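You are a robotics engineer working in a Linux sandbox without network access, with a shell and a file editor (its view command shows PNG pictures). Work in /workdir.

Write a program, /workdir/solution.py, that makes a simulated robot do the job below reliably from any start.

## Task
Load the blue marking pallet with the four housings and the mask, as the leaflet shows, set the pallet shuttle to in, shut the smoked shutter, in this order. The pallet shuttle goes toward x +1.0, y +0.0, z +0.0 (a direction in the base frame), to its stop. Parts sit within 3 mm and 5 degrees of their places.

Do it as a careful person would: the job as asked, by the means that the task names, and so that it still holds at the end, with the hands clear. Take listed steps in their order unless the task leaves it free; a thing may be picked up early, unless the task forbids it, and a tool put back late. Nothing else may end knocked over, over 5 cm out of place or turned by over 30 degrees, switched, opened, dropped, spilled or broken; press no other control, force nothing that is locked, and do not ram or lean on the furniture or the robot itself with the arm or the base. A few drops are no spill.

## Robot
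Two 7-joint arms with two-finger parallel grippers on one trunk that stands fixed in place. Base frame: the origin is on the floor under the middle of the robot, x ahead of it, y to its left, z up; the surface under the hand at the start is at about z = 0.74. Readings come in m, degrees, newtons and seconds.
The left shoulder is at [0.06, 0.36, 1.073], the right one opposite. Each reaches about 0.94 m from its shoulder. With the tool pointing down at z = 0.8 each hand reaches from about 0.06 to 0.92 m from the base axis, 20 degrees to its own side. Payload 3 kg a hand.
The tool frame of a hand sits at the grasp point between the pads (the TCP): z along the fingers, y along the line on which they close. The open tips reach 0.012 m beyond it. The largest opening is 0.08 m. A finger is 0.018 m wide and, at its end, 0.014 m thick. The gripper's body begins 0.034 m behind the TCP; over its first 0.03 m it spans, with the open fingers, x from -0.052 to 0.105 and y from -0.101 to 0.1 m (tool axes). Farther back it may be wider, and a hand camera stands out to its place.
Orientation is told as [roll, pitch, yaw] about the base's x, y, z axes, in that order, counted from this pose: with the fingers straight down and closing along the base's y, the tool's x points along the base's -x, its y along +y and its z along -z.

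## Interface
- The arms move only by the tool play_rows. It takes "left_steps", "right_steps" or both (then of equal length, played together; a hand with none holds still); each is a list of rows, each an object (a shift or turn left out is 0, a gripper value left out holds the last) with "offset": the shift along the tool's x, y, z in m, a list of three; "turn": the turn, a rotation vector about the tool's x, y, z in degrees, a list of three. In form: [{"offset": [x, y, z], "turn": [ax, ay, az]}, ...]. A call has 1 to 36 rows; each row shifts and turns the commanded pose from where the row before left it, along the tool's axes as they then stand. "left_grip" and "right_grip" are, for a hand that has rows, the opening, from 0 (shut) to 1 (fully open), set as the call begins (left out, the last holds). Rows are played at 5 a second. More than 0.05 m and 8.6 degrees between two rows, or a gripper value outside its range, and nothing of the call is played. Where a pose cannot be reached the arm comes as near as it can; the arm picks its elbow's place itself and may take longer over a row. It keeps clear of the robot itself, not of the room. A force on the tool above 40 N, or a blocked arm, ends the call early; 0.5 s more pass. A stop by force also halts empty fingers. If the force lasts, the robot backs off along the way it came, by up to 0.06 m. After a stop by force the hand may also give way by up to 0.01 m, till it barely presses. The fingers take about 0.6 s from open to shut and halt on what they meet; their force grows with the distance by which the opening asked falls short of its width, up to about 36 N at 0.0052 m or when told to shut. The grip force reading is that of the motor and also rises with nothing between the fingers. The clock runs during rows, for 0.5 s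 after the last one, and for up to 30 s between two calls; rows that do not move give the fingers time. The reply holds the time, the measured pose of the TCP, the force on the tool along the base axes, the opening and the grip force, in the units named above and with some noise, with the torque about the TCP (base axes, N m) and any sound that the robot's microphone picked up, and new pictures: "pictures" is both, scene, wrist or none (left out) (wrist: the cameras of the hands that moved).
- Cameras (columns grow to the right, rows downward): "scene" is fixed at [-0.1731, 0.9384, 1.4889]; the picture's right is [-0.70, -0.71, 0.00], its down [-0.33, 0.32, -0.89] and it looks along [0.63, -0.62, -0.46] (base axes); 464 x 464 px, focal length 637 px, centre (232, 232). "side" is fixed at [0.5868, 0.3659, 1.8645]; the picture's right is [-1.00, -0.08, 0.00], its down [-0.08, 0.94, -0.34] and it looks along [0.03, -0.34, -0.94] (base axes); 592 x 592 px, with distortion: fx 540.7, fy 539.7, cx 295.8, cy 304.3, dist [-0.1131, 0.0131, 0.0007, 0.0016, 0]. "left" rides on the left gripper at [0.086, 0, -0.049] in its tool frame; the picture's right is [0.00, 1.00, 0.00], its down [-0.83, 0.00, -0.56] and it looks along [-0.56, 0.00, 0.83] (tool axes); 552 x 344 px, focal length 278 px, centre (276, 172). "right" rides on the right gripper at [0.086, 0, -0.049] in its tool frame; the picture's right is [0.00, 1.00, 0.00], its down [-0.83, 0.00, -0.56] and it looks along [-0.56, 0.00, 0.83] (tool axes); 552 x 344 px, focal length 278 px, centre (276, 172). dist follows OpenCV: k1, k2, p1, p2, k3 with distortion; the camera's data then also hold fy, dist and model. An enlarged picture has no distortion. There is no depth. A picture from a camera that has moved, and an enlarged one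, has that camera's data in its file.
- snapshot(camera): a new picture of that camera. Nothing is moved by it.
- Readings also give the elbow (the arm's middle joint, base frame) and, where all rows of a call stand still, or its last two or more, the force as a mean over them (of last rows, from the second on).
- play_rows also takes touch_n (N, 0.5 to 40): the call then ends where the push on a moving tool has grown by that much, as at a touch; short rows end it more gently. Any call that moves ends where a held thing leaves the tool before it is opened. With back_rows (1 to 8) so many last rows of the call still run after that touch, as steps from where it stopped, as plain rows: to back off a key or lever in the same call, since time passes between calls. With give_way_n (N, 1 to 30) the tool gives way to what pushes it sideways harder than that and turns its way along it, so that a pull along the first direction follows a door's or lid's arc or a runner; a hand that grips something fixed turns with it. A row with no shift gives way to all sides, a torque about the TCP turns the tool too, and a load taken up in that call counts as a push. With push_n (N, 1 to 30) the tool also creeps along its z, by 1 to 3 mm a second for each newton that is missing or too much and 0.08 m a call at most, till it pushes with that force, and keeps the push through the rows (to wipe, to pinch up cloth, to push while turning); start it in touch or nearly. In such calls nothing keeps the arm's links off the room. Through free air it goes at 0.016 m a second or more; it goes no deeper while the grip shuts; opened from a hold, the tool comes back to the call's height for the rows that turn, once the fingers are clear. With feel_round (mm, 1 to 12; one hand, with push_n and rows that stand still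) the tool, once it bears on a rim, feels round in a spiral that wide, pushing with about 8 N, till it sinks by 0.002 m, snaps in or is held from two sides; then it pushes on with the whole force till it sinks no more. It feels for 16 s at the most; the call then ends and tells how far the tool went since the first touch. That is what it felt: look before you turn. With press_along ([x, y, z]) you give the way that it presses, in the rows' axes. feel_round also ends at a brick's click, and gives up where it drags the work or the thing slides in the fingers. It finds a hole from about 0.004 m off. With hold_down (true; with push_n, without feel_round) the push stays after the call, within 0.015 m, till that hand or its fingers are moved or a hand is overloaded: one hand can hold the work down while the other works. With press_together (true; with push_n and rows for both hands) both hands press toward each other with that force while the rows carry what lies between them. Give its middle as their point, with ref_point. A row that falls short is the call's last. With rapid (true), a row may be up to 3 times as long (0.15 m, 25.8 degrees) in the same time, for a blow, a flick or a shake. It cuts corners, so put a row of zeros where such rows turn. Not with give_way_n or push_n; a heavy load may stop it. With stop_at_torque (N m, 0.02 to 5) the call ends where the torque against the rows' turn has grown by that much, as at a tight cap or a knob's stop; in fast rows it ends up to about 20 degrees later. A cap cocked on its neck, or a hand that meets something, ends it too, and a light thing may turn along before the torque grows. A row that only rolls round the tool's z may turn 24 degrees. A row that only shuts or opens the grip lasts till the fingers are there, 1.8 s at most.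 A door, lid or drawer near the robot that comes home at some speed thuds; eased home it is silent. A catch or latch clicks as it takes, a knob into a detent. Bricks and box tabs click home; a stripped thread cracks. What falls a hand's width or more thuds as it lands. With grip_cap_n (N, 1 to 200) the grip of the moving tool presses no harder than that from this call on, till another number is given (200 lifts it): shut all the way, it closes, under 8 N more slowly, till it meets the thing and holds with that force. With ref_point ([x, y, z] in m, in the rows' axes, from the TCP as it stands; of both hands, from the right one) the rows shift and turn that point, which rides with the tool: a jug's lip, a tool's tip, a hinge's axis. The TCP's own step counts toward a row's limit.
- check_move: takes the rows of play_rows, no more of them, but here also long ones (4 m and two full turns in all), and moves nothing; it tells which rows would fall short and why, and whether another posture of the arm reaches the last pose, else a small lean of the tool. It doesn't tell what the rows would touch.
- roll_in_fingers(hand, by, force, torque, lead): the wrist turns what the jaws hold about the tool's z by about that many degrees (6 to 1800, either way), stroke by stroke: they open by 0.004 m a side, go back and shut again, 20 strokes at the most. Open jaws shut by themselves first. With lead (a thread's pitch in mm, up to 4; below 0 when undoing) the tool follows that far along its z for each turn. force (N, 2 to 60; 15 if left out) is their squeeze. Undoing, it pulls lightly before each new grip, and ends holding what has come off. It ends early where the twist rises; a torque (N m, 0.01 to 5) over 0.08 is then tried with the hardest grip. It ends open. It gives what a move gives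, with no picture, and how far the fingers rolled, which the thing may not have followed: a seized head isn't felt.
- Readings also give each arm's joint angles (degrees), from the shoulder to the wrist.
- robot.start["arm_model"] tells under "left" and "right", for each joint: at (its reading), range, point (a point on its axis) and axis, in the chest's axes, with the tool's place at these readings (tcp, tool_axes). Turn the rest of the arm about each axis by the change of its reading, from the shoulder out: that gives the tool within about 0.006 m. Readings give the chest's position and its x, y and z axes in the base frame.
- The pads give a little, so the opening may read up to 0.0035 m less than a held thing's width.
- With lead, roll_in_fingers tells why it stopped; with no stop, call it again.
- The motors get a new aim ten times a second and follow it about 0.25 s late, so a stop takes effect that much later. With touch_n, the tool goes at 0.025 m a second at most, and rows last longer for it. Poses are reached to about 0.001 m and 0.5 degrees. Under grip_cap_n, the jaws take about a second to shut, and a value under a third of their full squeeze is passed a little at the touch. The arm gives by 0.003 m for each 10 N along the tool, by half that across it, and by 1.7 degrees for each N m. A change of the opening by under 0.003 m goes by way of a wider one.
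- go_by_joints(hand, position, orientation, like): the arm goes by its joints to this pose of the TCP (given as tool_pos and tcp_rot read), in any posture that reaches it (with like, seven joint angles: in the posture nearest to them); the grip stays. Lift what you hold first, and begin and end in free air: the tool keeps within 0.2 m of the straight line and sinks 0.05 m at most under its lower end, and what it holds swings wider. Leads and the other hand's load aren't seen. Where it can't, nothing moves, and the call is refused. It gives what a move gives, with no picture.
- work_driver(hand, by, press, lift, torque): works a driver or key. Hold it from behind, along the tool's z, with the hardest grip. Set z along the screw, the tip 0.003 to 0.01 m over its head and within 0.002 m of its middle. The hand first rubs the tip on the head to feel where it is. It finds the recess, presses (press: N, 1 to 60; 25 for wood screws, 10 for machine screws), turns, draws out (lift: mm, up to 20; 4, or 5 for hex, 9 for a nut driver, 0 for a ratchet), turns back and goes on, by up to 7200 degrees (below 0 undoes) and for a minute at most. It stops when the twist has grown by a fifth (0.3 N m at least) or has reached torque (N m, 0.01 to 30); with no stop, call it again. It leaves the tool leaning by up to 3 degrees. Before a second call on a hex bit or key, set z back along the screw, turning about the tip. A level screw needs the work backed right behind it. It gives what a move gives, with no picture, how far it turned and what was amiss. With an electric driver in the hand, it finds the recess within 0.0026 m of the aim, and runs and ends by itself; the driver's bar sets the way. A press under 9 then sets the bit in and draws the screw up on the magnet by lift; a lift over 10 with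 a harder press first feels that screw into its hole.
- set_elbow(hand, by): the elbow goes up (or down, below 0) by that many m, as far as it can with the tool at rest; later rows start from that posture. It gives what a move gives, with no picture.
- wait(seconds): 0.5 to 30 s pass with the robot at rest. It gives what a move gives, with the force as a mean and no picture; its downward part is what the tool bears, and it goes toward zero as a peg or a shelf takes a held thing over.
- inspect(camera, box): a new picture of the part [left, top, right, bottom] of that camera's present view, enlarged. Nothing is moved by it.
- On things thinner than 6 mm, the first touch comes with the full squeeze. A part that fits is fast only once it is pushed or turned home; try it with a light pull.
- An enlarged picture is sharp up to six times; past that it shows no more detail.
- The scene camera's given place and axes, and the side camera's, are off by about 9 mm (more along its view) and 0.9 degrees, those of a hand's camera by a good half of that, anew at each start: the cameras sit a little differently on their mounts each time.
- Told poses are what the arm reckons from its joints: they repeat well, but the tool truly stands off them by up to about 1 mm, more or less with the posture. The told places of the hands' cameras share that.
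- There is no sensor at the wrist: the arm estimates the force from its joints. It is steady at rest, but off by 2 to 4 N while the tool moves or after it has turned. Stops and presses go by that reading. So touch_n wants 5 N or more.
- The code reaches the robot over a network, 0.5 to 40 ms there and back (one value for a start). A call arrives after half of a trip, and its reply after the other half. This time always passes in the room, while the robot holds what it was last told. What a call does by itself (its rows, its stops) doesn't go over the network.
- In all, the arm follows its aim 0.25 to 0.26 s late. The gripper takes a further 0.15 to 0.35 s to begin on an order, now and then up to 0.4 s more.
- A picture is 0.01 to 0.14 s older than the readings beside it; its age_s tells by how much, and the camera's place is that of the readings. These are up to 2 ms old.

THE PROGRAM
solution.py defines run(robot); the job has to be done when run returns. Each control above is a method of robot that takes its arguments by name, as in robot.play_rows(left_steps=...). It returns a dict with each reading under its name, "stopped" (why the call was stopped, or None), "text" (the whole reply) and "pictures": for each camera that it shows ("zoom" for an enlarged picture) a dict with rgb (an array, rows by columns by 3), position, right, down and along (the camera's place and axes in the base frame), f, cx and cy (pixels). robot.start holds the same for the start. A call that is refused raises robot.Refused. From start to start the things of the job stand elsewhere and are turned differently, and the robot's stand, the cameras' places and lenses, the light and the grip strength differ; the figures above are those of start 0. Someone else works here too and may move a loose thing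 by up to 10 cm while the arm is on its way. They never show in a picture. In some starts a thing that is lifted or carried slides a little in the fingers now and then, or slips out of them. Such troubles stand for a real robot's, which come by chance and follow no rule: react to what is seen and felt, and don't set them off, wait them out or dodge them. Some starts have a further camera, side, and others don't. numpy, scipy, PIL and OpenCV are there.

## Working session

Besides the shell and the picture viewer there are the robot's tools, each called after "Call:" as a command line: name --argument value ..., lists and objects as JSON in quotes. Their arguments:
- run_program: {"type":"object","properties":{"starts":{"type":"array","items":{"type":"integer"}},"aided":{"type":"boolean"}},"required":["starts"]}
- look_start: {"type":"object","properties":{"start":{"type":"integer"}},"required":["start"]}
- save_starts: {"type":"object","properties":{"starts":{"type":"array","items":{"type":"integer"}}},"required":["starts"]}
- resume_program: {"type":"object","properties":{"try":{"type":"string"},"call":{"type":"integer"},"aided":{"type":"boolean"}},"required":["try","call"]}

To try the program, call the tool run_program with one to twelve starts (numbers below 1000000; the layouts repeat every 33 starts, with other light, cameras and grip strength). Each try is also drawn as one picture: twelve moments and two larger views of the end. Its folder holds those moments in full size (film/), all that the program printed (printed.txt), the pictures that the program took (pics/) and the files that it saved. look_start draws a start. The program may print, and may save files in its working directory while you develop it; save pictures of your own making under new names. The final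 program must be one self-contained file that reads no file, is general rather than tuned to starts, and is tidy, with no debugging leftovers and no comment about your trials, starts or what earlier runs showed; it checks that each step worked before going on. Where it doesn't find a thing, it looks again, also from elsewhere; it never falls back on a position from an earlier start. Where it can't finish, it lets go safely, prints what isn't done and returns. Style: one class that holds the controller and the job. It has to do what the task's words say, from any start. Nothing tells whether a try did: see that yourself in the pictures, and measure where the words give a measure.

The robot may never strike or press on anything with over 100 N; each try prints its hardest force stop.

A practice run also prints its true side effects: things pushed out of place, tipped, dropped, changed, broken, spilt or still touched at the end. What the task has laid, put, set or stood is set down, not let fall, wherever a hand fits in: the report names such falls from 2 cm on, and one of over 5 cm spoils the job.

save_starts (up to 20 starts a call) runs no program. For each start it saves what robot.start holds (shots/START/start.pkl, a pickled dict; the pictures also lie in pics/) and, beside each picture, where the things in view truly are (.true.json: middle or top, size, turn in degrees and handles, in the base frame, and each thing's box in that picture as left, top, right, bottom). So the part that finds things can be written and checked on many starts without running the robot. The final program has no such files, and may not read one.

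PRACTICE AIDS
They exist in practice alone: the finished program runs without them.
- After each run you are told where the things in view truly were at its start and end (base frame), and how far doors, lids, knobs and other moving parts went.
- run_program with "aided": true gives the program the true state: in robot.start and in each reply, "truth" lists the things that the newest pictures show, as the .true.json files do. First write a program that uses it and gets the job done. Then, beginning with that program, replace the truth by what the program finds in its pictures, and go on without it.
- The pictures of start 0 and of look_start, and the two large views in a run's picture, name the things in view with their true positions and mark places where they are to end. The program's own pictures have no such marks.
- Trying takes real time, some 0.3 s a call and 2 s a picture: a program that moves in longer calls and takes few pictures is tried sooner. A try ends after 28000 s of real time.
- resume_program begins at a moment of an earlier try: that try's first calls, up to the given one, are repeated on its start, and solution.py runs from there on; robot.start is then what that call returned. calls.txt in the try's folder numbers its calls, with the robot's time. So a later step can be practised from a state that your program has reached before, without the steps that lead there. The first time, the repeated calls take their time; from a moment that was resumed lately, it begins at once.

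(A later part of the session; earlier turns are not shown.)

```bash
mkdir -p /workdir/src; cd /workdir/src; cat > 00_head.py <<'E'
"""Load the marking pallet, run the shuttle in and shut the smoked shutter.

The job is done by the hand cameras alone.  Edge models of the pallet and the parts
are fitted to their pictures; the pallet also serves to calibrate the camera mounts.
Grasps and paths are checked against box models of the hand and of the station.

Conventions
    pose    4 x 4 matrix, in the base frame unless said otherwise, in metres
    stance  tool pose as (x, y, z, yaw, tilt); the jaws close along a level line, and
            tilt turns about that line (below 0 the hand camera goes down), in degrees
    box     4 x 4 matrix that maps the cube [-1, 1]^3 onto the box
The drawings below give boxes as (x0, x1, y0, y1, z0, z1) in millimetres.
"""
import itertools
from types import SimpleNamespace

import cv2
import numpy as np
from numpy.linalg import inv, norm
from scipy.optimize import least_squares
from scipy.spatial.transform import Rotation

MM = 0.001
TABLE_Z = 0.74
SIDES = {"left": 1, "right": -1}

# The leaflet, with the pallet's label toward the robot: order and pocket (y, in mm).
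POCKETS = {"red": 48, "silver": 17, "black": -17, "gold": -48}

# The station, from the middle of the pallet's top face with the shuttle out.
PALLET_TOP = 40 * MM
POCKET_DEPTH = 8 * MM
PIN_TOP = 25 * MM
SHUTTLE_TRAVEL = 195 * MM
SHUTTER_TRAVEL = 85 * MM
PALLET = [(-32, 32, -80, 80, -14, 0), (-3, 3, 68, 74, 0, 25), (-3, 3, -74, -68, 0, 25)]
SHUTTLE = [(-146, -124, -11, 11, -14, 15), (-146, -43, -7, 7, -21, -13), (-44, 44, -94, 94, -24, -7)]
SHUTTER_HANDLE = (98, 132, -13, 13, 133, 151)
FRAME = [(-103, 272, -123, 123, -40, -32), (-65, 140, 44, 56, -32, -23), (-65, 140, -56, -44, -32, -23),
         (130, 268, -112, 112, -32, 160), (145, 255, -66, 66, 160, 235)]

# The parts, with the axes that they have on the pallet.
HOUSING = [(-20, 20, -12, 12, -11, 11)]
MASK = [(-20, 20, -6, 6, 2, 23), (-27, 27, -79, 79, 0, 2)]

# The hand in the tool frame, with some room to spare: body, block, camera, its strut, wrist.
HAND = [(-30, 30, -106, 106, -112, -31), (-57, -30, -22, 22, -90, -35), (64, 109, -19, 19, -72, -28),
        (30, 75, -12, 12, -105, -55), (-52, 52, -52, 52, -300, -112), (-80, 80, -90, 90, -175, -115)]
FINGER_TIP = 12 * MM
FULL_OPENING = 80 * MM

# The arm.
SHOULDER = np.array([0.06, 0.36, 1.073])
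WRIST_BEHIND_TOOL = 0.207
WRIST_OFF_AXIS = 0.088
LONGEST_ARM = 0.714
SHORTEST_ARM = 0.24
ROLL_RANGE = (-195, 105)
SAFE_Z = 1.10


class MarkingJob:
    """The controller and the job.  A step that fails raises RuntimeError with the reason."""

    def __init__(self, robot):
        self.robot = robot
        self.reading = robot.start
        self.aim = {hand: self.tool(hand) for hand in SIDES}
        self.mount = {}
        for hand in SIDES:
            picture = robot.start["pictures"][hand]
            axes = np.column_stack([picture["right"], picture["down"], picture["along"]])
            self.mount[hand] = inv(self.tool(hand)) @ self.pose(picture["position"], axes)
        self.station = None
        self.leaflet = None
        self.shuttle_in = 0.0
        self.shutter_down = 0.0
        self.held = dict.fromkeys(SIDES)
        self.pallet = self.make_pallet()
        self.parts = [self.make_housing(name) for name in POCKETS] + [self.make_mask()]

E
cat > 10_geom.py <<'E'
    # ------------------------------------------------------------------ geometry

    @staticmethod
    def pose(place=(0, 0, 0), axes=np.eye(3)):
        pose = np.eye(4)
        pose[:3, :3], pose[:3, 3] = axes, place
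        return pose

    @staticmethod
    def turn(x=0.0, y=0.0, z=0.0):
        """Rotation by these degrees about x, then y, then z."""
        return Rotation.from_euler("xyz", [x, y, z], degrees=True).as_matrix()

    @staticmethod
    def apply(pose, points):
        return np.asarray(points) @ pose[:3, :3].T + pose[:3, 3]

    @classmethod
    def nudged(cls, pose, change, axes=np.eye(3)):
        """The pose shifted by change[:3] and turned on the spot by change[3:] (radians)."""
        spin = Rotation.from_rotvec(axes @ change[3:]).as_matrix()
        return cls.pose(pose[:3, 3] + axes @ change[:3], spin @ pose[:3, :3])

    @classmethod
    def boxes(cls, drawing):
        spans = np.reshape(drawing, (-1, 3, 2)) * MM
        return np.array([cls.pose(span.mean(1), np.diag(np.ptp(span, axis=1) / 2)) for span in spans])

    @staticmethod
    def clearance(moving, fixed):
        """Least gap between two sets of boxes, along their faces' normals."""
        def gaps(first, second):
            halves = norm(first[:, :3, :3], axis=1)
            normals = (first[:, :3, :3] / halves[:, None]).transpose(0, 2, 1)
            spans = np.tensordot(normals, second[:, :3], axes=(2, 1))
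            apart = np.abs(spans[..., 3] - normals @ first[:, :3, 3:])
            return (apart - np.abs(spans[..., :3]).sum(3) - halves[..., None]).max(1)
        moving = moving.reshape(-1, 4, 4)
        return np.maximum(gaps(moving, fixed), gaps(fixed, moving).T).min()

    @staticmethod
    def stance_poses(stances):
        stances = np.atleast_2d(stances)
        poses = np.tile(np.eye(4), (len(stances), 1, 1))
        angles = np.column_stack([stances[:, 4] + 180, stances[:, 3]])
        poses[:, :3, :3] = Rotation.from_euler("yz", angles, degrees=True).as_matrix()
        poses[:, :3, 3] = stances[:, :3]
        return poses

    @classmethod
    def stance(cls, hand, pose):
        """The stance of a tool pose, with the yaw counted as the wrist can turn to it."""
        yaw = np.degrees(np.arctan2(-pose[0, 1], pose[1, 1]))
        fingers = cls.turn(z=-yaw) @ pose[:3, 2]
        middle = cls.bearing(hand, pose[:3, 3]) + SIDES[hand] * np.mean(ROLL_RANGE)
        yaw = middle + (yaw - middle + 180) % 360 - 180
        return np.array([*pose[:3, 3], yaw, np.degrees(np.arctan2(-fingers[0], -fingers[2]))])

    @staticmethod
    def bearing(hand, places):
        return np.degrees(np.arctan2(places[..., 1] - SIDES[hand] * SHOULDER[1], places[..., 0] - SHOULDER[0]))

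    @staticmethod
    def raised(stance, height):
        return stance + [0, 0, height, 0, 0]

    @staticmethod
    def sweep(path, step, degrees):
        """Stances along a path, no further apart than the given step and turn."""
        stances = [np.asarray(path[0], float)]
        for goal in path[1:]:
            change = goal - stances[-1]
            count = int(np.ceil(max(norm(change[:3]) / step, norm(change[3:]) / degrees) - 1e-6))
            stances += list(np.linspace(stances[-1], goal, count + 1)[1:])
        return np.array(stances)

    # ------------------------------------------------------------------ models

    @staticmethod
    def lines(pairs, spacing):
        """Edge samples (point and direction) along straight edges given in mm."""
        samples = []
        for start, end in np.array(pairs, float):
            length = norm(end - start)
            for share in np.linspace(1.5 / length, 1 - 1.5 / length, max(2, round(length / spacing))):
                samples.append([(start + share * (end - start)) * MM, (end - start) / length])
        return samples

    @classmethod
    def rectangle(cls, x, y, z, half_x, half_y, spacing):
        corners = [(x + i * half_x, y + j * half_y, z) for i, j in ((1, 1), (-1, 1), (-1, -1), (1, -1))]
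        return cls.lines([(corners[k - 1], corners[k]) for k in range(4)], spacing)

    @staticmethod
    def circle(x, y, z, radius):
        return [[np.array([x + radius * np.cos(a), y + radius * np.sin(a), z]) * MM, [-np.sin(a), np.cos(a), 0]]
                for a in np.arange(8) * np.pi / 4]

    @classmethod
    def box_edges(cls, span, spacing):
        x0, x1, y0, y1, z0, z1 = span
        rims = [cls.rectangle((x0 + x1) / 2, (y0 + y1) / 2, z, (x1 - x0) / 2, (y1 - y0) / 2, spacing)
                for z in (z0, z1)]
        return rims[0] + rims[1] + cls.lines([((x, y, z0), (x, y, z1)) for x in (x0, x1) for y in (y0, y1)], spacing)

    def make_pallet(self):
        edges = self.rectangle(0, 0, 0, 32, 80, 4) + self.rectangle(-27, 0, 0.4, 3.1, 30.1, 4)
        for y in POCKETS.values():
            edges += self.rectangle(0, y, 0, 20.5, 12.5, 3)
        return SimpleNamespace(name="pallet", boxes=self.boxes(PALLET), edges=np.array(edges), pose=None)

    def make_housing(self, colour):
        seat = self.pose([0, POCKETS[colour] * MM, HOUSING[0][5] * MM - POCKET_DEPTH])
        return SimpleNamespace(name=colour + " housing", colour=colour, boxes=self.boxes(HOUSING),
                               edges=np.array(self.box_edges(HOUSING[0], 2.5)), seat=seat,
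                               entry=POCKET_DEPTH, pose=None, loaded=False)

    def make_mask(self):
        edges = self.rectangle(0, 0, 2, 27, 79, 4) + self.circle(0, 71, 2, 4) + self.circle(0, -71, 2, 4)
        for y in POCKETS.values():
            edges += self.rectangle(0, y, 2, 11, 8, 3)
        height = 2 * HOUSING[0][5] * MM - POCKET_DEPTH
        return SimpleNamespace(name="mask", colour=None, boxes=self.boxes(MASK), edges=np.array(edges),
                               seat=self.pose([0, 0, height]), entry=PIN_TOP - height, pose=None, loaded=False)

    def finger_boxes(self, opening):
        gap = opening / MM / 2
        finger = [(-9.5, 9.5, gap, gap + 14.5, -8, 12), (-11, 11, gap, gap + 26, -34, -8)]
        return self.boxes(finger + [(x0, x1, -y1, -y0, z0, z1) for x0, x1, y0, y1, z0, z1 in finger])

    def station_boxes(self):
        """The frame, the shuttle and the shutter's handle as they now stand."""
        return np.concatenate([
            self.station @ self.boxes(FRAME),
            self.station @ self.pose([self.shuttle_in, 0, 0]) @ self.boxes(SHUTTLE),
            self.station @ self.pose([0, 0, -self.shutter_down]) @ self.boxes([SHUTTER_HANDLE])])

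    def things_boxes(self, without=None):
        """The pallet and the parts that lie at known places."""
        things = [thing for thing in [self.pallet] + self.parts if thing.pose is not None and thing is not without]
        return np.concatenate([thing.pose @ thing.boxes for thing in things] + [np.empty((0, 4, 4))])

    def obstacles(self, without=None):
        table = self.station @ self.pose([0, 0, -PALLET_TOP]) @ self.boxes([(-900, 900, -900, 900, -500, 0)])
        boxes = [table, self.station_boxes(), self.things_boxes(without)]
        return np.concatenate(boxes if self.leaflet is None else boxes + [self.leaflet])

E
cat > 20_motion.py <<'E'
    # ------------------------------------------------------------------ motion

    def tool(self, hand):
        """The measured pose of the tool."""
        axes = self.turn(*self.reading[hand + "_tcp_rot"]) @ self.turn(y=180)
        return self.pose(self.reading[hand + "_tool_pos"], axes)

    def here(self, hand):
        """The stance that the hand was last told to take."""
        return self.stance(hand, self.aim[hand])

    def gap(self, hand):
        return self.reading[hand + "_finger_gap"]

    def rows(self, hand, path, step, degrees):
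        """The rows that lead along a path, and the pose at the end of each."""
        poses = list(self.stance_poses(self.sweep([self.here(hand), *path], step, degrees)))
        poses = poses[1:] or poses
        changes = [inv(before) @ after for before, after in zip([self.aim[hand]] + poses, poses)]
        rows = [{"offset": change[:3, 3].tolist(),
                 "turn": Rotation.from_matrix(change[:3, :3]).as_rotvec(degrees=True).tolist()}
                for change in changes]
        return rows, poses

    def move(self, hand, *path, step=0.035, touch=None):
        """Follow a path of stances.  With touch (N), tell whether a contact ended the move."""
        rows, poses = self.rows(hand, path, step, 7.5)
        options = {} if touch is None else {"touch_n": touch}
        rows, poses = rows + [{}], poses + poses[-1:]
        for first in range(0, len(rows), 36):
            before, self.aim[hand] = self.aim[hand], poses[first:first + 36][-1]
            self.reading = self.robot.play_rows(**{hand + "_steps": rows[first:first + 36]}, **options)
            stopped, reached = self.reading["stopped"], self.tool(hand)
            if stopped and "as much as was asked" in stopped:
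                way = self.aim[hand][:3, 3] - before[:3, 3]
                short = (self.aim[hand][:3, 3] - reached[:3, 3]) @ way / max(way @ way, 1e-12)
                self.aim[hand] = self.pose(self.aim[hand][:3, 3] - short * way, self.aim[hand][:3, :3])
                return True
            miss = inv(self.aim[hand]) @ reached
            astray = norm(miss[:3, 3]) > 8 * MM or Rotation.from_matrix(miss[:3, :3]).magnitude() > np.radians(3)
            if stopped or astray:
                self.aim[hand] = reached
                raise RuntimeError(stopped or f"the {hand} hand fell short of its aim")
        return False

    def settle(self, hand, stance):
        """Bring the measured stance onto the given one.

        The arm ignores changes of under a millimetre, so each correction comes with a hop.
        """
        for _ in range(4):
            miss = stance - self.stance(hand, self.tool(hand))
            if norm(miss[:2]) < 0.17 * MM and abs(miss[2]) < MM and norm(miss[3:]) < 0.25:
                return
            aim = self.here(hand) + miss
            self.move(hand, self.raised(aim, 4 * MM), aim, step=4 * MM)

    def grip(self, hand, opening):
        """Set the jaws and wait until they are at rest."""
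        self.reading = self.robot.play_rows(**{hand + "_steps": [{}] * 3,
                                               hand + "_grip": float(min(opening / FULL_OPENING, 1.0))})
        for _ in range(4):
            before = self.gap(hand)
            self.reading = self.robot.wait(seconds=0.5)
            if abs(self.gap(hand) - before) < 0.3 * MM:
                break

    # ------------------------------------------------------------------ paths

    def stretch(self, hand, stances):
        """The distance from shoulder to wrist that each stance needs."""
        poses = self.stance_poses(stances)
        behind = poses[:, :3, 3] - WRIST_BEHIND_TOOL * poses[:, :3, 2] - SHOULDER * [1, SIDES[hand], 1]
        along = (behind * poses[:, :3, 2]).sum(1)
        return np.hypot(along, np.sqrt((behind ** 2).sum(1) - along ** 2) - WRIST_OFF_AXIS)

    def reaches(self, hand, stances):
        stances = np.atleast_2d(stances)
        roll = SIDES[hand] * (stances[:, 3] - self.bearing(hand, stances))
        stretch = self.stretch(hand, stances)
        return (SHORTEST_ARM < stretch.min() and stretch.max() < LONGEST_ARM
                and ROLL_RANGE[0] < roll.min() and roll.max() < ROLL_RANGE[1])

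    def room(self, path, opening, obstacles, load=None):
        """The least clearance of the hand, and of a load given in the tool frame, along a path."""
        boxes = [self.boxes(HAND), self.finger_boxes(opening)] + ([] if load is None else [load])
        poses = self.stance_poses(self.sweep(path, 0.012, 6))
        return self.clearance(poses[:, None] @ np.concatenate(boxes), obstacles)

    def route(self, hand, start, goal, opening, obstacles, load=None):
        """The shortest clear path among: straight, over the top, and round by the station's front."""
        ends = min(self.room([stance], opening, obstacles, load) for stance in (start, goal))
        margin = min(12 * MM, ends - MM)
        paths = []
        for height, front in itertools.product((0, 0.82, 0.86, 0.92, 1.0, SAFE_Z), (np.inf, -0.03, -0.11)):
            above = [np.maximum(stance, [-np.inf, -np.inf, height, -np.inf, -np.inf]) for stance in (start, goal)]
            back = [np.minimum(stance, [self.station[0, 3] + front] + [np.inf] * 4) for stance in above]
            paths.append([start, above[0], back[0], back[1], above[1], goal])
            level = np.array([*back[1][:2], back[0][2], *back[1][3:]])
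            paths.append([start, above[0], back[0], level, back[1], above[1], goal])
        for path in sorted(paths, key=lambda path: norm(np.diff(path, axis=0)[:, :3], axis=1).sum()):
            if self.reaches(hand, self.sweep(path, 0.03, 15)) and self.room(path, opening, obstacles, load) > margin:
                return path[1:]
        return None

    def travel(self, hand, goal):
        """Go to a stance by a clear path, with whatever the hand holds."""
        held = self.held[hand]
        load = held.hold @ held.part.boxes if held else None
        path = self.route(hand, self.here(hand), goal, self.gap(hand), self.obstacles(), load)
        if path is None:
            raise RuntimeError(f"no clear path for the {hand} hand")
        self.move(hand, *path, step=0.025 if held else 0.035)

    def rest_stance(self, hand):
        return np.array([0.36, 0.52 * SIDES[hand], SAFE_Z + 0.02, 0, 0])

    def take_turn(self, hand):
        """Get the other arm out of the way."""
        for other in SIDES:
            if other != hand and norm((self.here(other) - self.rest_stance(other))[:3]) > 0.01:
                self.travel(other, self.rest_stance(other))

    def within_reach(self, hand, stance):
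        """The stance, drawn toward the shoulder as far as the arm needs."""
        stance = np.array(stance, float)
        toward = SHOULDER[:2] * [1, SIDES[hand]] - stance[:2]
        while self.stretch(hand, stance)[0] > LONGEST_ARM - 0.02:
            stance[:2] += 0.005 * toward / norm(toward)
        return stance

E
cat > 30_vision.py <<'E'
    # ------------------------------------------------------------------ pictures

    def look(self, hand, around=None):
        """A picture from the hand's camera, enlarged to the given points if there are any."""
        tool = self.tool(hand)
        camera = tool @ self.mount[hand]
        if around is None:
            picture = self.robot.snapshot(camera=hand)["pictures"][hand]
        else:
            whole = self.robot.start["pictures"][hand]
            size = np.array(whole["rgb"].shape[1::-1])
            seen = self.apply(inv(camera), around)
            pixels = seen[:, :2] / np.maximum(seen[:, 2:], 0.02) * whole["f"] + [whole["cx"], whole["cy"]]
            low, high = np.clip(pixels.min(0), 0, size), np.clip(pixels.max(0), 0, size)
            extent = size * np.clip(((high - low) / size).max(), 1 / 6, 1)
            corner = np.clip((low + high - extent) / 2, 0, size - extent)
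            box = [int(value) for value in (*corner, *(corner + extent))]
            picture = self.robot.inspect(camera=hand, box=box)["pictures"]["zoom"]
        return SimpleNamespace(
            image=cv2.GaussianBlur(picture["rgb"].astype(np.float32), (0, 0), 0.8), f=picture["f"],
            centre=np.array([picture["cx"], picture["cy"]]) - 0.5, camera=camera, tool=tool,
            fingers=tool @ self.finger_boxes(self.gap(hand)))

    def surround(self, thing, pose, margin):
        """The corners of a thing's boxes, widened by a margin."""
        corners = np.array(list(itertools.product((-1, 1), repeat=3)))
        return np.concatenate([self.apply(pose @ box, corners) + margin * corners @ pose[:3, :3].T * [1, 1, 0.3]
                               for box in thing.boxes])

    @staticmethod
    def project(view, points):
        seen = (points - view.camera[:3, 3]) @ view.camera[:3, :3]
        return seen[..., :2] / np.maximum(seen[..., 2:], 0.005) * view.f + view.centre

    @staticmethod
    def sample(image, pixels):
        """The image's values at a two-dimensional array of pixels; 0 outside."""
        pixels = np.clip(pixels, -10, 10000).astype(np.float32)
        return cv2.remap(image, pixels[..., 0], pixels[..., 1], cv2.INTER_LINEAR)

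    @staticmethod
    def inside(view, pixels, border=3):
        return ((pixels > border) & (pixels < np.array(view.image.shape[1::-1]) - 1 - border)).all(-1)

    @staticmethod
    def in_sight(view, points, boxes, growth):
        """Which points no box hides from the camera, with the boxes grown by a length."""
        local = inv(boxes)
        limit = 1 + growth / norm(boxes[:, :3, :3], axis=1)[:, None]
        eye = (local @ view.camera[:, 3])[:, None, :3]
        rays = (points - view.camera[:3, 3]) @ local[:, :3, :3].transpose(0, 2, 1) + 1e-12
        first, second = (-limit - eye) / rays, (limit - eye) / rays
        enter, leave = np.minimum(first, second).max(2), np.maximum(first, second).min(2)
        return ~((enter < leave) & (enter < 1) & (leave > 0)).any(0)

    def visible_edges(self, view, thing, pose, others):
        points = self.apply(pose, thing.edges[:, 0])
        return thing.edges[self.in_sight(view, points, pose @ thing.boxes, -0.15 * MM)
                           & self.in_sight(view, points, np.concatenate([view.fingers, others]), 1.2 * MM)]

    def image_edges(self, view, edges, pose):
        """The edge samples' places, their pixels and their normals in the picture."""
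        points = self.apply(pose, edges[:, 0])
        pixels = self.project(view, points)
        along = self.project(view, points + 0.1 * MM * edges[:, 1] @ pose[:3, :3].T) - pixels
        return points, pixels, along[:, ::-1] * [1, -1] / (norm(along, axis=1)[:, None] + 1e-12)

    def scan(self, view, thing, pose, ranges, others, axes=np.eye(3)):
        """The pose on a grid about the given one whose edges fall best on those in the picture.

        ranges: how far to search along the three axes (m) and about them (degrees).
        """
        pixel = norm(pose[:3, 3] - view.camera[:3, 3]) / view.f
        step = max(1.5 * pixel, 0.7 * MM, max(ranges[:3]) / 10)
        radius = norm(thing.edges[:, 0] - thing.edges[:, 0].mean(0), axis=1).max()
        steps = [step] * 3 + [min(np.degrees(1.5 * step / radius), 8)] * 3
        grids = [np.linspace(-span, span, 2 * int(np.ceil(span / size)) + 1) for span, size in zip(ranges, steps)]
        shifts = np.array(list(itertools.product(*grids[:3]))) @ axes.T
        smooth = cv2.GaussianBlur(np.sqrt(view.image + 8), (0, 0), max(0.6, 0.45 * step / pixel))
        dy, dx = np.gradient(smooth, axis=(0, 1))
        tensor = np.dstack([(dx * dx).sum(2), (dx * dy).sum(2), (dy * dy).sum(2)])
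        floor = 3 * np.sqrt(np.median(tensor[..., 0] + tensor[..., 2])) + 1e-3
        best, best_score = pose, -np.inf
        for angles in itertools.product(*grids[3:]):
            turned = self.nudged(pose, np.array([0, 0, 0, *np.radians(angles)]), axes)
            edges = self.visible_edges(view, thing, turned, others)
            if len(edges) < 10:
                continue
            points, _, normals = self.image_edges(view, edges[::1 + len(edges) // 120], turned)
            xx, xy, yy = np.moveaxis(self.sample(tensor, self.project(view, points + shifts[:, None])), 2, 0)
            across = xx * normals[:, 0] ** 2 + 2 * xy * normals[:, 0] * normals[:, 1] + yy * normals[:, 1] ** 2
            strength = np.sqrt(np.maximum(across, 0))
            stray = np.sqrt(np.maximum(xx + yy - across, 0))
            scores = ((strength - stray) / (strength + stray + floor)).mean(1)
            if scores.max() > best_score:
                best, best_score = self.pose(shifts[scores.argmax()]) @ turned, scores.max()
        return best

    def nearest_edges(self, view, pixels, normals, reach):
        """How far along each normal the picture's edge lies, and how strong it is."""
        offsets = np.arange(-reach - 1, reach + 1.01, 0.5)
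        line = pixels[:, None] + normals[:, None] * offsets[:, None]
        along = normals[:, None, ::-1] * [1, -1]
        profile = np.mean([self.sample(view.image, line + k * along) for k in (-2, -1, 0, 1, 2)], axis=0)
        slope = norm(profile[:, 2:] - profile[:, :-2], axis=2)
        peaks = (slope[:, 1:-1] >= slope[:, :-2]) & (slope[:, 1:-1] >= slope[:, 2:])
        offsets = offsets[2:-2]
        best = (peaks * slope[:, 1:-1] * np.exp(-(offsets / reach) ** 2)).argmax(1)
        index = np.arange(len(best))
        before, peak, after = (slope[index, best + k] for k in range(3))
        fraction = np.clip((before - after) / np.minimum(before - 2 * peak + after, -1e-6), -1, 1)
        return offsets[best] + 0.25 * fraction, peak * peaks[index, best]

    def fit(self, view, thing, pose, spread, others, axes=np.eye(3)):
        """Draw a thing's edges onto those in the picture.

        spread: how far the pose may be off along the three axes (m) and about them (degrees).
        Gives the pose and the share of the visible edges that the picture bears out.
        """
        spread = np.array([*spread[:3], *np.radians(spread[3:])])
        pixel = norm(pose[:3, 3] - view.camera[:3, 3]) / view.f
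        change, now, support = np.zeros(6), pose, 0.0
        for reach in np.maximum(np.round(np.array([1.6, 1.0, 0.6, 0.4, 0.4, 0.4]) * MM / pixel), [4, 3, 3, 2, 2, 2]):
            edges = self.visible_edges(view, thing, now, others)
            edges = edges[self.inside(view, self.project(view, self.apply(now, edges[:, 0])), reach + 2)]
            if len(edges) < 15:
                return pose, 0.0
            points, pixels, normals = self.image_edges(view, edges, now)
            offsets, strength = self.nearest_edges(view, pixels, normals, reach)
            slopes = np.column_stack([((self.project(view, points + 1e-5 * axis) - pixels) * normals).sum(1) / 1e-5
                                      for axis in np.eye(3)])
            jacobian = np.hstack([slopes @ axes, np.cross(points - now[:3, 3], slopes) @ axes]) * spread
            trust = strength ** 2 / (strength ** 2 + 16) / 4
            step, errors = np.zeros(6), offsets
            for scale in (reach, reach / 2, reach / 3, reach / 4):
                weights = trust / (1 + (errors / scale) ** 2) ** 2
                step = np.linalg.solve(jacobian.T * weights @ jacobian + np.eye(6),
                                       jacobian.T @ (weights * offsets) - change)
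                errors = offsets - jacobian @ step
            change += step
            now = self.nudged(pose, change * spread, axes)
            support = np.mean((np.abs(errors) < max(0.8, 0.3 * MM / pixel)) & (strength > 2))
        return now, support

    def plan_view(self, view, z, x_range, y_range, step):
        """The picture laid onto a level plane: its colours, what of it is seen, and its points."""
        x, y = np.meshgrid(np.arange(*x_range, step), np.arange(*y_range, step), indexing="ij")
        points = np.dstack([x, y, np.full_like(x, z)])
        pixels = self.project(view, points)
        seen = self.inside(view, pixels)
        seen[seen] = self.in_sight(view, points[seen], view.fingers, MM)
        return self.sample(view.image, pixels), seen, points

E
cat > 40_station.py <<'E'
    # ------------------------------------------------------------------ finding the station

    def find_station(self):
        """Look for the blue pallet from high above."""
        for hand in SIDES:
            self.move(hand, self.raised(self.here(hand), max(0, SAFE_Z - self.here(hand)[2])), self.rest_stance(hand))
            self.grip(hand, FULL_OPENING)
        for x, hand in itertools.product((0.42, 0.58, 0.32), SIDES):
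            self.move(hand, np.array([x, 0.14 * SIDES[hand], SAFE_Z + 0.03, 0, 12]))
            pose = self.spot_pallet(self.look(hand))
            if pose is not None:
                self.station = self.pallet.pose = pose
                return
            self.move(hand, self.rest_stance(hand))
        raise RuntimeError("the pallet is nowhere to be seen")

    def spot_pallet(self, view):
        step = 2 * MM
        colours, seen, points = self.plan_view(view, TABLE_Z + PALLET_TOP, (0.15, 1.1), (-0.6, 0.6), step)
        red, green, blue = np.moveaxis(colours, 2, 0)
        mask = (seen & (blue > 1.7 * red + 10) & (blue > 1.35 * green + 10)).astype(np.uint8)
        mask = cv2.morphologyEx(mask, cv2.MORPH_CLOSE, np.ones((5, 5), np.uint8))
        for contour in cv2.findContours(mask, cv2.RETR_EXTERNAL, cv2.CHAIN_APPROX_SIMPLE)[0]:
            column, row, width, depth = cv2.boundingRect(contour)
            if (0.145 < width * step < 0.19 and 0.055 < depth * step < 0.1
                    and cv2.contourArea(contour) > 0.7 * width * depth):
                return self.pose(points[row + depth - 1, column + width // 2] - [32 * MM, 0, 0])
        return None

    def calibrate(self, hand):
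        """Find how the camera sits on the hand, and where the pallet is, from three close views."""
        side = SIDES[hand]
        others = np.empty((0, 4, 4))
        corners = np.array([(x, y, 0) for x in (-32, 32) for y in (-80, 0, 80)]) * MM
        self.take_turn(hand)
        sightings = []
        for offset in ((-0.02, 0, 0.11, 0, 0), (-0.04, 0.03 * side, 0.11, -90 * side, 0), (-0.04, 0, 0.11, 0, -22),
                       (-0.06, 0.02 * side, 0.13, -45 * side, 0), (-0.05, 0, 0.15, 0, 0)):
            self.travel(hand, self.within_reach(hand, np.array([*self.station[:3, 3], 0, 0]) + offset))
            view = self.look(hand, self.surround(self.pallet, self.pallet.pose, 22 * MM))
            pose = self.scan(view, self.pallet, self.pallet.pose, [22 * MM, 22 * MM, 18 * MM, 0, 0, 0], others)
            pose, support = self.fit(view, self.pallet, pose, [5 * MM] * 3 + [2] * 3, others)
            if support > 0.6:
                sightings.append((view, self.project(view, self.apply(pose, corners))))
            if len(sightings) == 3:
                break
        else:
            raise RuntimeError(f"the {hand} camera does not make out the pallet")

        def unpack(values):
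            mount = self.mount[hand] @ self.nudged(np.eye(4), values[:6])
            return mount, self.pose(values[6:9], self.turn(z=np.degrees(values[9])))

        def errors(values):
            mount, pallet = unpack(values)
            found = [values[:3] / 0.01, values[3:6] / 0.02, [(values[8] - TABLE_Z - PALLET_TOP) / (0.5 * MM)]]
            for view, pixels in sightings:
                view.camera = view.tool @ mount
                found.append((self.project(view, self.apply(pallet, corners)) - pixels).ravel())
            return np.concatenate(found)

        solved = least_squares(errors, [0] * 6 + [*self.station[:3, 3], 0], x_scale=MM)
        self.mount[hand], self.pallet.pose = unpack(solved.x)
        self.station = self.pose(self.pallet.pose[:3, 3])
        self.dbg('calib', hand, solved.x[:3] * 1000, np.degrees(solved.x[3:6]), solved.x[6:9] * 1000, np.degrees(solved.x[9]), np.std(solved.fun))

E
cat > dev_common.py <<'E'

import pickle, time, traceback
np.set_printoptions(suppress=True, precision=2, linewidth=220)
class Dev(MarkingJob):
    count = 0
    def dbg(self, *a):
        print('[%.0f]' % self.reading['clock'], *[round(float(x), 2) if isinstance(x, (float, np.floating)) else x for x in a])
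    def look(self, hand, around=None):
        v = super().look(hand, around)
        Dev.count += 1; v.n = Dev.count
        d = dict(vars(v)); d['image'] = np.round(v.image).astype(np.uint8); d['hand'] = hand; d['station'] = self.station; d['gap'] = self.gap(hand)
        d['poses'] = {p.name: p.pose for p in self.parts + [self.pallet]}
        pickle.dump(d, open('view%03d.pkl' % v.n, 'wb'))
        return v
    def fit(self, view, thing, pose, spread, others, axes=np.eye(3)):
        p, s = super().fit(view, thing, pose, spread, others, axes)
        self.dbg('  fit', view.n, thing.name, p[:3, 3] * 1000, Rotation.from_matrix(p[:3, :3]).as_euler('xyz', degrees=True), 'sup', s)
        pickle.dump((view.n, thing.name, pose, p, s, others, axes), open('fits.pkl', 'ab'))
        return p, s
E
cat > dev_collect.py <<'E'
def run(robot):
    j = Dev(robot)
    j.find_station(); j.dbg('station', j.station[:3, 3] * 1000)
    for hand in SIDES:
        j.calibrate(hand)
        s = SIDES[hand]
        for off in ((-0.13, 0.2 * s, 0.33, 0, 0), (0.0, 0.26 * s, 0.32, 0, 14)):
            j.travel(hand, j.within_reach(hand, np.array([*j.station[:3, 3], 0, 0]) + off))
            j.look(hand)
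    j.dbg('end', time.process_time())
E
cat > ../build.sh <<'E'
#!/bin/bash
# usage: build.sh devscript
cd /workdir/src
cat [0-8][0-9]_*.py > ../core.py
cat ../core.py dev_common.py $1 > ../solution.py
python3 -m py_compile ../solution.py
E
chmod +x ../build.sh; ../build.sh dev_collect.py
```

```text
(no output)
```

Call:
run_program --starts '[23]' --aided true

```text
start 23: the program ran to its end; ended at 49 s after 29 calls; force stops 0; side effects: none; picture: runs/007_start23/film.png
truly, at the start (base frame, m): sensor housing middle [0.823, 0.396, 0.751], turned -123.0 degrees; sensor housing middle [0.827, -0.165, 0.751], turned -29.0 degrees; sensor housing middle [0.774, 0.248, 0.751], turned -142.0 degrees; sensor housing middle [0.743, -0.158, 0.751], turned -156.0 degrees; marking mask middle [0.686, 0.26, 0.751], turned 87.0 degrees; pallet shuttle middle [0.773, 0.04, 0.763], slid to 0.0 (shut 0.0, open 0.195); smoked shutter middle [0.918, 0.04, 0.894], slid to 0.0846 (shut 0.0, open 0.085); marking pallet middle [0.785, 0.04, 0.785], turned -90.0 degrees
truly, at the end (base frame, m): sensor housing middle [0.823, 0.396, 0.751], turned -123.0 degrees; sensor housing middle [0.827, -0.165, 0.751], turned -29.0 degrees; sensor housing middle [0.774, 0.248, 0.751], turned -142.0 degrees; sensor housing middle [0.743, -0.158, 0.751], turned -156.0 degrees; marking mask middle [0.686, 0.26, 0.751], turned 87.0 degrees; pallet shuttle middle [0.773, 0.04, 0.763], slid to 0.0 (shut 0.0, open 0.195); smoked shutter middle [0.918, 0.04, 0.894], slid to 0.0846 (shut 0.0, open 0.085); marking pallet middle [0.785, 0.04, 0.785], turned -90.0 degrees; leaflet middle [1.077, -0.318, 0.873], turned -88.0 degrees
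truly, parts that move: pallet shuttle slides from 0 (shut) to 195 (open) mm: 0 at the start, 0 to 0 on the way, 0 at the end; smoked shutter slides from 0 (shut) to 85 (open) mm: 84.6 at the start, 84.6 to 84.6 on the way, 84.6 at the end
[14] station [778.  44. 780.]
[18]   fit 2 pallet [780.41  38.26 778.5 ] [0.09 0.35 0.39] sup 0.99
[21]   fit 3 pallet [782.76  45.29 778.34] [ 0.5  -0.07  0.52] sup 0.92
[24]   fit 4 pallet [780.65  38.06 777.16] [-0.17  0.29  0.4 ] sup 0.99
[24] calib left [3.1  3.07 1.65] [-0.41 -0.27  0.35] [784.81  40.43 779.71] -0.01 0.24
[38]   fit 7 pallet [790.13  42.59 773.07] [ 0.06 -0.18 -0.18] sup 0.98
[41]   fit 8 pallet [781.99  45.34 772.6 ] [-0.02  0.23 -0.14] sup 0.92
[44]   fit 9 pallet [792.08  42.66 775.34] [ 0.25 -0.31 -0.12] sup 0.98
[44] calib right [-2.36 -0.1  -8.63] [ 0.16 -0.08 -0.22] [784.6   39.96 779.72] -0.01 0.26
[49] end 2.21
```

```bash
cd /workdir/src; python3 - <<'E'
s=open('dev_common.py').read()
s=s.replace("""for x in a])
    def look""","""for x in a], file=open('log.txt', 'a'))
    def look""")
open('dev_common.py','w').write(s)
E
../build.sh dev_collect.py
```

```text
(no output)
```

Call:
run_program --starts '[3,4,10,16,17,20,21,26]' --aided true

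```text
start 3: the program ran to its end; ended at 46 s after 29 calls; force stops 0; side effects: none; picture: runs/008_start3/film.png
truly, at the start (base frame, m): sensor housing middle [0.312, 0.155, 0.751], turned 102.0 degrees; sensor housing middle [0.496, -0.203, 0.751], turned 46.0 degrees; sensor housing middle [0.714, 0.199, 0.751], turned 162.0 degrees; sensor housing middle [0.433, -0.23, 0.751], turned 106.0 degrees; marking mask middle [0.496, 0.353, 0.751], turned 130.0 degrees; pallet shuttle middle [0.423, -0.01, 0.763], slid to 0.0 (shut 0.0, open 0.195); smoked shutter middle [0.568, -0.01, 0.894], slid to 0.0846 (shut 0.0, open 0.085); leaflet middle [0.715, -0.375, 0.873], turned -94.0 degrees; marking pallet middle [0.435, -0.01, 0.785], turned -90.0 degrees
truly, at the end (base frame, m): sensor housing middle [0.312, 0.155, 0.751], turned 102.0 degrees; sensor housing middle [0.496, -0.203, 0.751], turned 46.0 degrees; sensor housing middle [0.714, 0.199, 0.751], turned 162.0 degrees; sensor housing middle [0.433, -0.23, 0.751], turned 106.0 degrees; marking mask middle [0.496, 0.353, 0.751], turned 130.0 degrees; pallet shuttle middle [0.423, -0.01, 0.763], slid to 0.0 (shut 0.0, open 0.195); smoked shutter middle [0.568, -0.01, 0.894], slid to 0.0846 (shut 0.0, open 0.085); leaflet middle [0.715, -0.375, 0.873], turned -94.0 degrees; marking pallet middle [0.435, -0.01, 0.785], turned -90.0 degrees
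truly, parts that move: pallet shuttle slides from 0 (shut) to 195 (open) mm: 0 at the start, 0 to 0 on the way, 0 at the end; smoked shutter slides from 0 (shut) to 85 (open) mm: 84.6 at the start, 84.6 to 84.6 on the way, 84.6 at the end

start 4: the program ran to its end; ended at 46 s after 29 calls; force stops 0; side effects: none; picture: runs/008_start4/film.png
truly, at the start (base frame, m): sensor housing middle [0.38, 0.087, 0.751], turned 59.0 degrees; sensor housing middle [0.38, -0.091, 0.751], turned 40.0 degrees; sensor housing middle [0.612, 0.375, 0.751], turned -162.0 degrees; sensor housing middle [0.631, -0.221, 0.751], turned -175.0 degrees; marking mask middle [0.528, 0.216, 0.751], turned 23.0 degrees; pallet shuttle middle [0.523, -0.01, 0.763], slid to 0.0 (shut 0.0, open 0.195); smoked shutter middle [0.668, -0.01, 0.894], slid to 0.0846 (shut 0.0, open 0.085); marking pallet middle [0.535, -0.01, 0.785], turned -90.0 degrees; leaflet middle [0.865, -0.348, 0.873], turned -81.0 degrees
truly, at the end (base frame, m): sensor housing middle [0.38, 0.087, 0.751], turned 59.0 degrees; sensor housing middle [0.38, -0.091, 0.751], turned 40.0 degrees; sensor housing middle [0.612, 0.375, 0.751], turned -162.0 degrees; sensor housing middle [0.631, -0.221, 0.751], turned -175.0 degrees; marking mask middle [0.528, 0.216, 0.751], turned 23.0 degrees; pallet shuttle middle [0.523, -0.01, 0.763], slid to 0.0 (shut 0.0, open 0.195); smoked shutter middle [0.668, -0.01, 0.894], slid to 0.0846 (shut 0.0, open 0.085); marking pallet middle [0.535, -0.01, 0.785], turned -90.0 degrees; leaflet middle [0.865, -0.348, 0.873], turned -81.0 degrees
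truly, parts that move: pallet shuttle slides from 0 (shut) to 195 (open) mm: 0 at the start, 0 to 0 on the way, 0 at the end; smoked shutter slides from 0 (shut) to 85 (open) mm: 84.6 at the start, 84.6 to 84.6 on the way, 84.6 at the end

start 10: the program ran to its end; ended at 57 s after 33 calls; force stops 0; side effects: none; picture: runs/008_start10/film.png
truly, at the start (base frame, m): sensor housing middle [0.714, 0.228, 0.751], turned -4.0 degrees; sensor housing middle [0.601, 0.041, 0.751], turned -94.0 degrees; sensor housing middle [0.792, 0.212, 0.751], turned 150.0 degrees; sensor housing middle [0.725, -0.197, 0.751], turned 13.0 degrees; marking mask middle [0.832, 0.323, 0.751], turned 20.0 degrees; pallet shuttle middle [0.723, -0.01, 0.763], slid to 0.0 (shut 0.0, open 0.195); smoked shutter middle [0.868, -0.01, 0.894], slid to 0.0846 (shut 0.0, open 0.085)
truly, at the end (base frame, m): sensor housing middle [0.714, 0.228, 0.751], turned -4.0 degrees; sensor housing middle [0.601, 0.041, 0.751], turned -94.0 degrees; sensor housing middle [0.792, 0.212, 0.751], turned 150.0 degrees; sensor housing middle [0.725, -0.197, 0.751], turned 13.0 degrees; marking mask middle [0.832, 0.323, 0.751], turned 20.0 degrees; pallet shuttle middle [0.723, -0.01, 0.763], slid to 0.0 (shut 0.0, open 0.195); smoked shutter middle [0.868, -0.01, 0.894], slid to 0.0846 (shut 0.0, open 0.085); leaflet middle [0.996, -0.377, 0.873], turned -88.0 degrees; marking pallet middle [0.735, -0.01, 0.785], turned -90.0 degrees
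truly, parts that move: pallet shuttle slides from 0 (shut) to 195 (open) mm: 0 at the start, 0 to 0 on the way, 0 at the end; smoked shutter slides from 0 (shut) to 85 (open) mm: 84.6 at the start, 84.6 to 84.6 on the way, 84.6 at the end

start 16: the program ran to its end; ended at 45 s after 29 calls; force stops 0; side effects: none; picture: runs/008_start16/film.png
truly, at the start (base frame, m): sensor housing middle [0.544, 0.174, 0.751], turned -162.0 degrees; sensor housing middle [0.385, -0.21, 0.751], turned 101.0 degrees; sensor housing middle [0.352, 0.185, 0.751], turned 107.0 degrees; sensor housing middle [0.428, -0.303, 0.751], turned -1.0 degrees; marking mask middle [0.666, 0.266, 0.751], turned 21.0 degrees; pallet shuttle middle [0.423, -0.01, 0.763], slid to 0.0 (shut 0.0, open 0.195); smoked shutter middle [0.568, -0.01, 0.894], slid to 0.0846 (shut 0.0, open 0.085); leaflet middle [0.687, -0.369, 0.873], turned -86.0 degrees; marking pallet middle [0.435, -0.01, 0.785], turned -90.0 degrees
truly, at the end (base frame, m): sensor housing middle [0.544, 0.174, 0.751], turned -162.0 degrees; sensor housing middle [0.385, -0.21, 0.751], turned 101.0 degrees; sensor housing middle [0.352, 0.185, 0.751], turned 107.0 degrees; sensor housing middle [0.428, -0.303, 0.751], turned -1.0 degrees; marking mask middle [0.666, 0.266, 0.751], turned 21.0 degrees; pallet shuttle middle [0.423, -0.01, 0.763], slid to 0.0 (shut 0.0, open 0.195); smoked shutter middle [0.568, -0.01, 0.894], slid to 0.0846 (shut 0.0, open 0.085); leaflet middle [0.687, -0.369, 0.873], turned -86.0 degrees; marking pallet middle [0.435, -0.01, 0.785], turned -90.0 degrees
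truly, parts that move: pallet shuttle slides from 0 (shut) to 195 (open) mm: 0 at the start, 0 to 0 on the way, 0 at the end; smoked shutter slides from 0 (shut) to 85 (open) mm: 84.6 at the start, 84.6 to 84.6 on the way, 84.6 at the end

start 17: the program ran to its end; ended at 47 s after 29 calls; force stops 0; side effects: none; picture: runs/008_start17/film.png
truly, at the start (base frame, m): sensor housing middle [0.583, -0.078, 0.751], turned 113.0 degrees; sensor housing middle [0.803, -0.372, 0.751], turned -107.0 degrees; sensor housing middle [0.78, 0.384, 0.751], turned -117.0 degrees; sensor housing middle [0.569, -0.148, 0.751], turned 166.0 degrees; marking mask middle [0.719, 0.203, 0.751], turned 18.0 degrees; pallet shuttle middle [0.723, -0.01, 0.763], slid to 0.0 (shut 0.0, open 0.195); smoked shutter middle [0.868, -0.01, 0.894], slid to 0.0846 (shut 0.0, open 0.085); marking pallet middle [0.735, -0.01, 0.785], turned -90.0 degrees
truly, at the end (base frame, m): sensor housing middle [0.583, -0.078, 0.751], turned 113.0 degrees; sensor housing middle [0.803, -0.372, 0.751], turned -107.0 degrees; sensor housing middle [0.78, 0.384, 0.751], turned -117.0 degrees; sensor housing middle [0.569, -0.148, 0.751], turned 166.0 degrees; marking mask middle [0.719, 0.203, 0.751], turned 18.0 degrees; pallet shuttle middle [0.723, -0.01, 0.763], slid to 0.0 (shut 0.0, open 0.195); smoked shutter middle [0.868, -0.01, 0.894], slid to 0.0846 (shut 0.0, open 0.085); marking pallet middle [0.735, -0.01, 0.785], turned -90.0 degrees; leaflet middle [1.07, -0.367, 0.873], turned -93.0 degrees
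truly, parts that move: pallet shuttle slides from 0 (shut) to 195 (open) mm: 0 at the start, 0 to 0 on the way, 0 at the end; smoked shutter slides from 0 (shut) to 85 (open) mm: 84.6 at the start, 84.6 to 84.6 on the way, 84.6 at the end

start 20: the program ran to its end; ended at 46 s after 29 calls; force stops 0; side effects: none; picture: runs/008_start20/film.png
truly, at the start (base frame, m): sensor housing middle [0.482, 0.032, 0.751], turned 80.0 degrees; sensor housing middle [0.718, -0.311, 0.751], turned 32.0 degrees; sensor housing middle [0.564, 0.161, 0.751], turned 106.0 degrees; sensor housing middle [0.682, -0.256, 0.751], turned -91.0 degrees; marking mask middle [0.9, 0.299, 0.751], turned 179.0 degrees; pallet shuttle middle [0.623, -0.01, 0.763], slid to 0.0 (shut 0.0, open 0.195); smoked shutter middle [0.768, -0.01, 0.894], slid to 0.0846 (shut 0.0, open 0.085); marking pallet middle [0.635, -0.01, 0.785], turned -90.0 degrees
truly, at the end (base frame, m): sensor housing middle [0.482, 0.032, 0.751], turned 80.0 degrees; sensor housing middle [0.718, -0.311, 0.751], turned 32.0 degrees; sensor housing middle [0.564, 0.161, 0.751], turned 106.0 degrees; sensor housing middle [0.682, -0.256, 0.751], turned -91.0 degrees; marking mask middle [0.9, 0.299, 0.751], turned 179.0 degrees; pallet shuttle middle [0.623, -0.01, 0.763], slid to 0.0 (shut 0.0, open 0.195); smoked shutter middle [0.768, -0.01, 0.894], slid to 0.0846 (shut 0.0, open 0.085); leaflet middle [0.9, -0.37, 0.873], turned -93.0 degrees; marking pallet middle [0.635, -0.01, 0.785], turned -90.0 degrees
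truly, parts that move: pallet shuttle slides from 0 (shut) to 195 (open) mm: 0 at the start, 0 to 0 on the way, 0 at the end; smoked shutter slides from 0 (shut) to 85 (open) mm: 84.6 at the start, 84.6 to 84.6 on the way, 84.6 at the end

start 21: the program ran to its end; ended at 46 s after 29 calls; force stops 0; side effects: none; picture: runs/008_start21/film.png
truly, at the start (base frame, m): sensor housing middle [0.58, 0.17, 0.751], turned -141.0 degrees; sensor housing middle [0.522, -0.273, 0.751], turned -88.0 degrees; sensor housing middle [0.495, 0.265, 0.751], turned -4.0 degrees; sensor housing middle [0.652, -0.201, 0.751], turned 34.0 degrees; marking mask middle [0.791, 0.259, 0.751], turned -135.0 degrees; pallet shuttle middle [0.523, -0.01, 0.763], slid to 0.0 (shut 0.0, open 0.195); smoked shutter middle [0.668, -0.01, 0.894], slid to 0.0846 (shut 0.0, open 0.085); marking pallet middle [0.535, -0.01, 0.785], turned -90.0 degrees
truly, at the end (base frame, m): sensor housing middle [0.58, 0.17, 0.751], turned -141.0 degrees; sensor housing middle [0.522, -0.273, 0.751], turned -88.0 degrees; sensor housing middle [0.495, 0.265, 0.751], turned -4.0 degrees; sensor housing middle [0.652, -0.201, 0.751], turned 34.0 degrees; marking mask middle [0.791, 0.259, 0.751], turned -135.0 degrees; pallet shuttle middle [0.523, -0.01, 0.763], slid to 0.0 (shut 0.0, open 0.195); smoked shutter middle [0.668, -0.01, 0.894], slid to 0.0846 (shut 0.0, open 0.085); marking pallet middle [0.535, -0.01, 0.785], turned -90.0 degrees; leaflet middle [0.862, -0.371, 0.873], turned -95.0 degrees
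truly, parts that move: pallet shuttle slides from 0 (shut) to 195 (open) mm: 0 at the start, 0 to 0 on the way, 0 at the end; smoked shutter slides from 0 (shut) to 85 (open) mm: 84.6 at the start, 84.6 to 84.6 on the way, 84.6 at the end

start 26: the program ran to its end; ended at 46 s after 29 calls; force stops 0; side effects: none; picture: runs/008_start26/film.png
truly, at the start (base frame, m): sensor housing middle [0.59, 0.197, 0.751], turned 78.0 degrees; sensor housing middle [0.617, -0.392, 0.751], turned 127.0 degrees; sensor housing middle [0.679, 0.249, 0.751], turned -48.0 degrees; sensor housing middle [0.661, -0.245, 0.751], turned -2.0 degrees; marking mask middle [0.869, 0.26, 0.751], turned 132.0 degrees; pallet shuttle middle [0.623, -0.01, 0.763], slid to 0.0 (shut 0.0, open 0.195); smoked shutter middle [0.768, -0.01, 0.894], slid to 0.0846 (shut 0.0, open 0.085); marking pallet middle [0.635, -0.01, 0.785], turned -90.0 degrees
truly, at the end (base frame, m): sensor housing middle [0.59, 0.197, 0.751], turned 78.0 degrees; sensor housing middle [0.617, -0.392, 0.751], turned 127.0 degrees; sensor housing middle [0.679, 0.249, 0.751], turned -48.0 degrees; sensor housing middle [0.661, -0.245, 0.751], turned -2.0 degrees; marking mask middle [0.869, 0.26, 0.751], turned 132.0 degrees; pallet shuttle middle [0.623, -0.01, 0.763], slid to 0.0 (shut 0.0, open 0.195); smoked shutter middle [0.768, -0.01, 0.894], slid to 0.0846 (shut 0.0, open 0.085); marking pallet middle [0.635, -0.01, 0.785], turned -90.0 degrees; leaflet middle [0.954, -0.369, 0.873], turned -92.0 degrees
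truly, parts that move: pallet shuttle slides from 0 (shut) to 195 (open) mm: 0 at the start, 0 to 0 on the way, 0 at the end; smoked shutter slides from 0 (shut) to 85 (open) mm: 84.6 at the start, 84.6 to 84.6 on the way, 84.6 at the end
```

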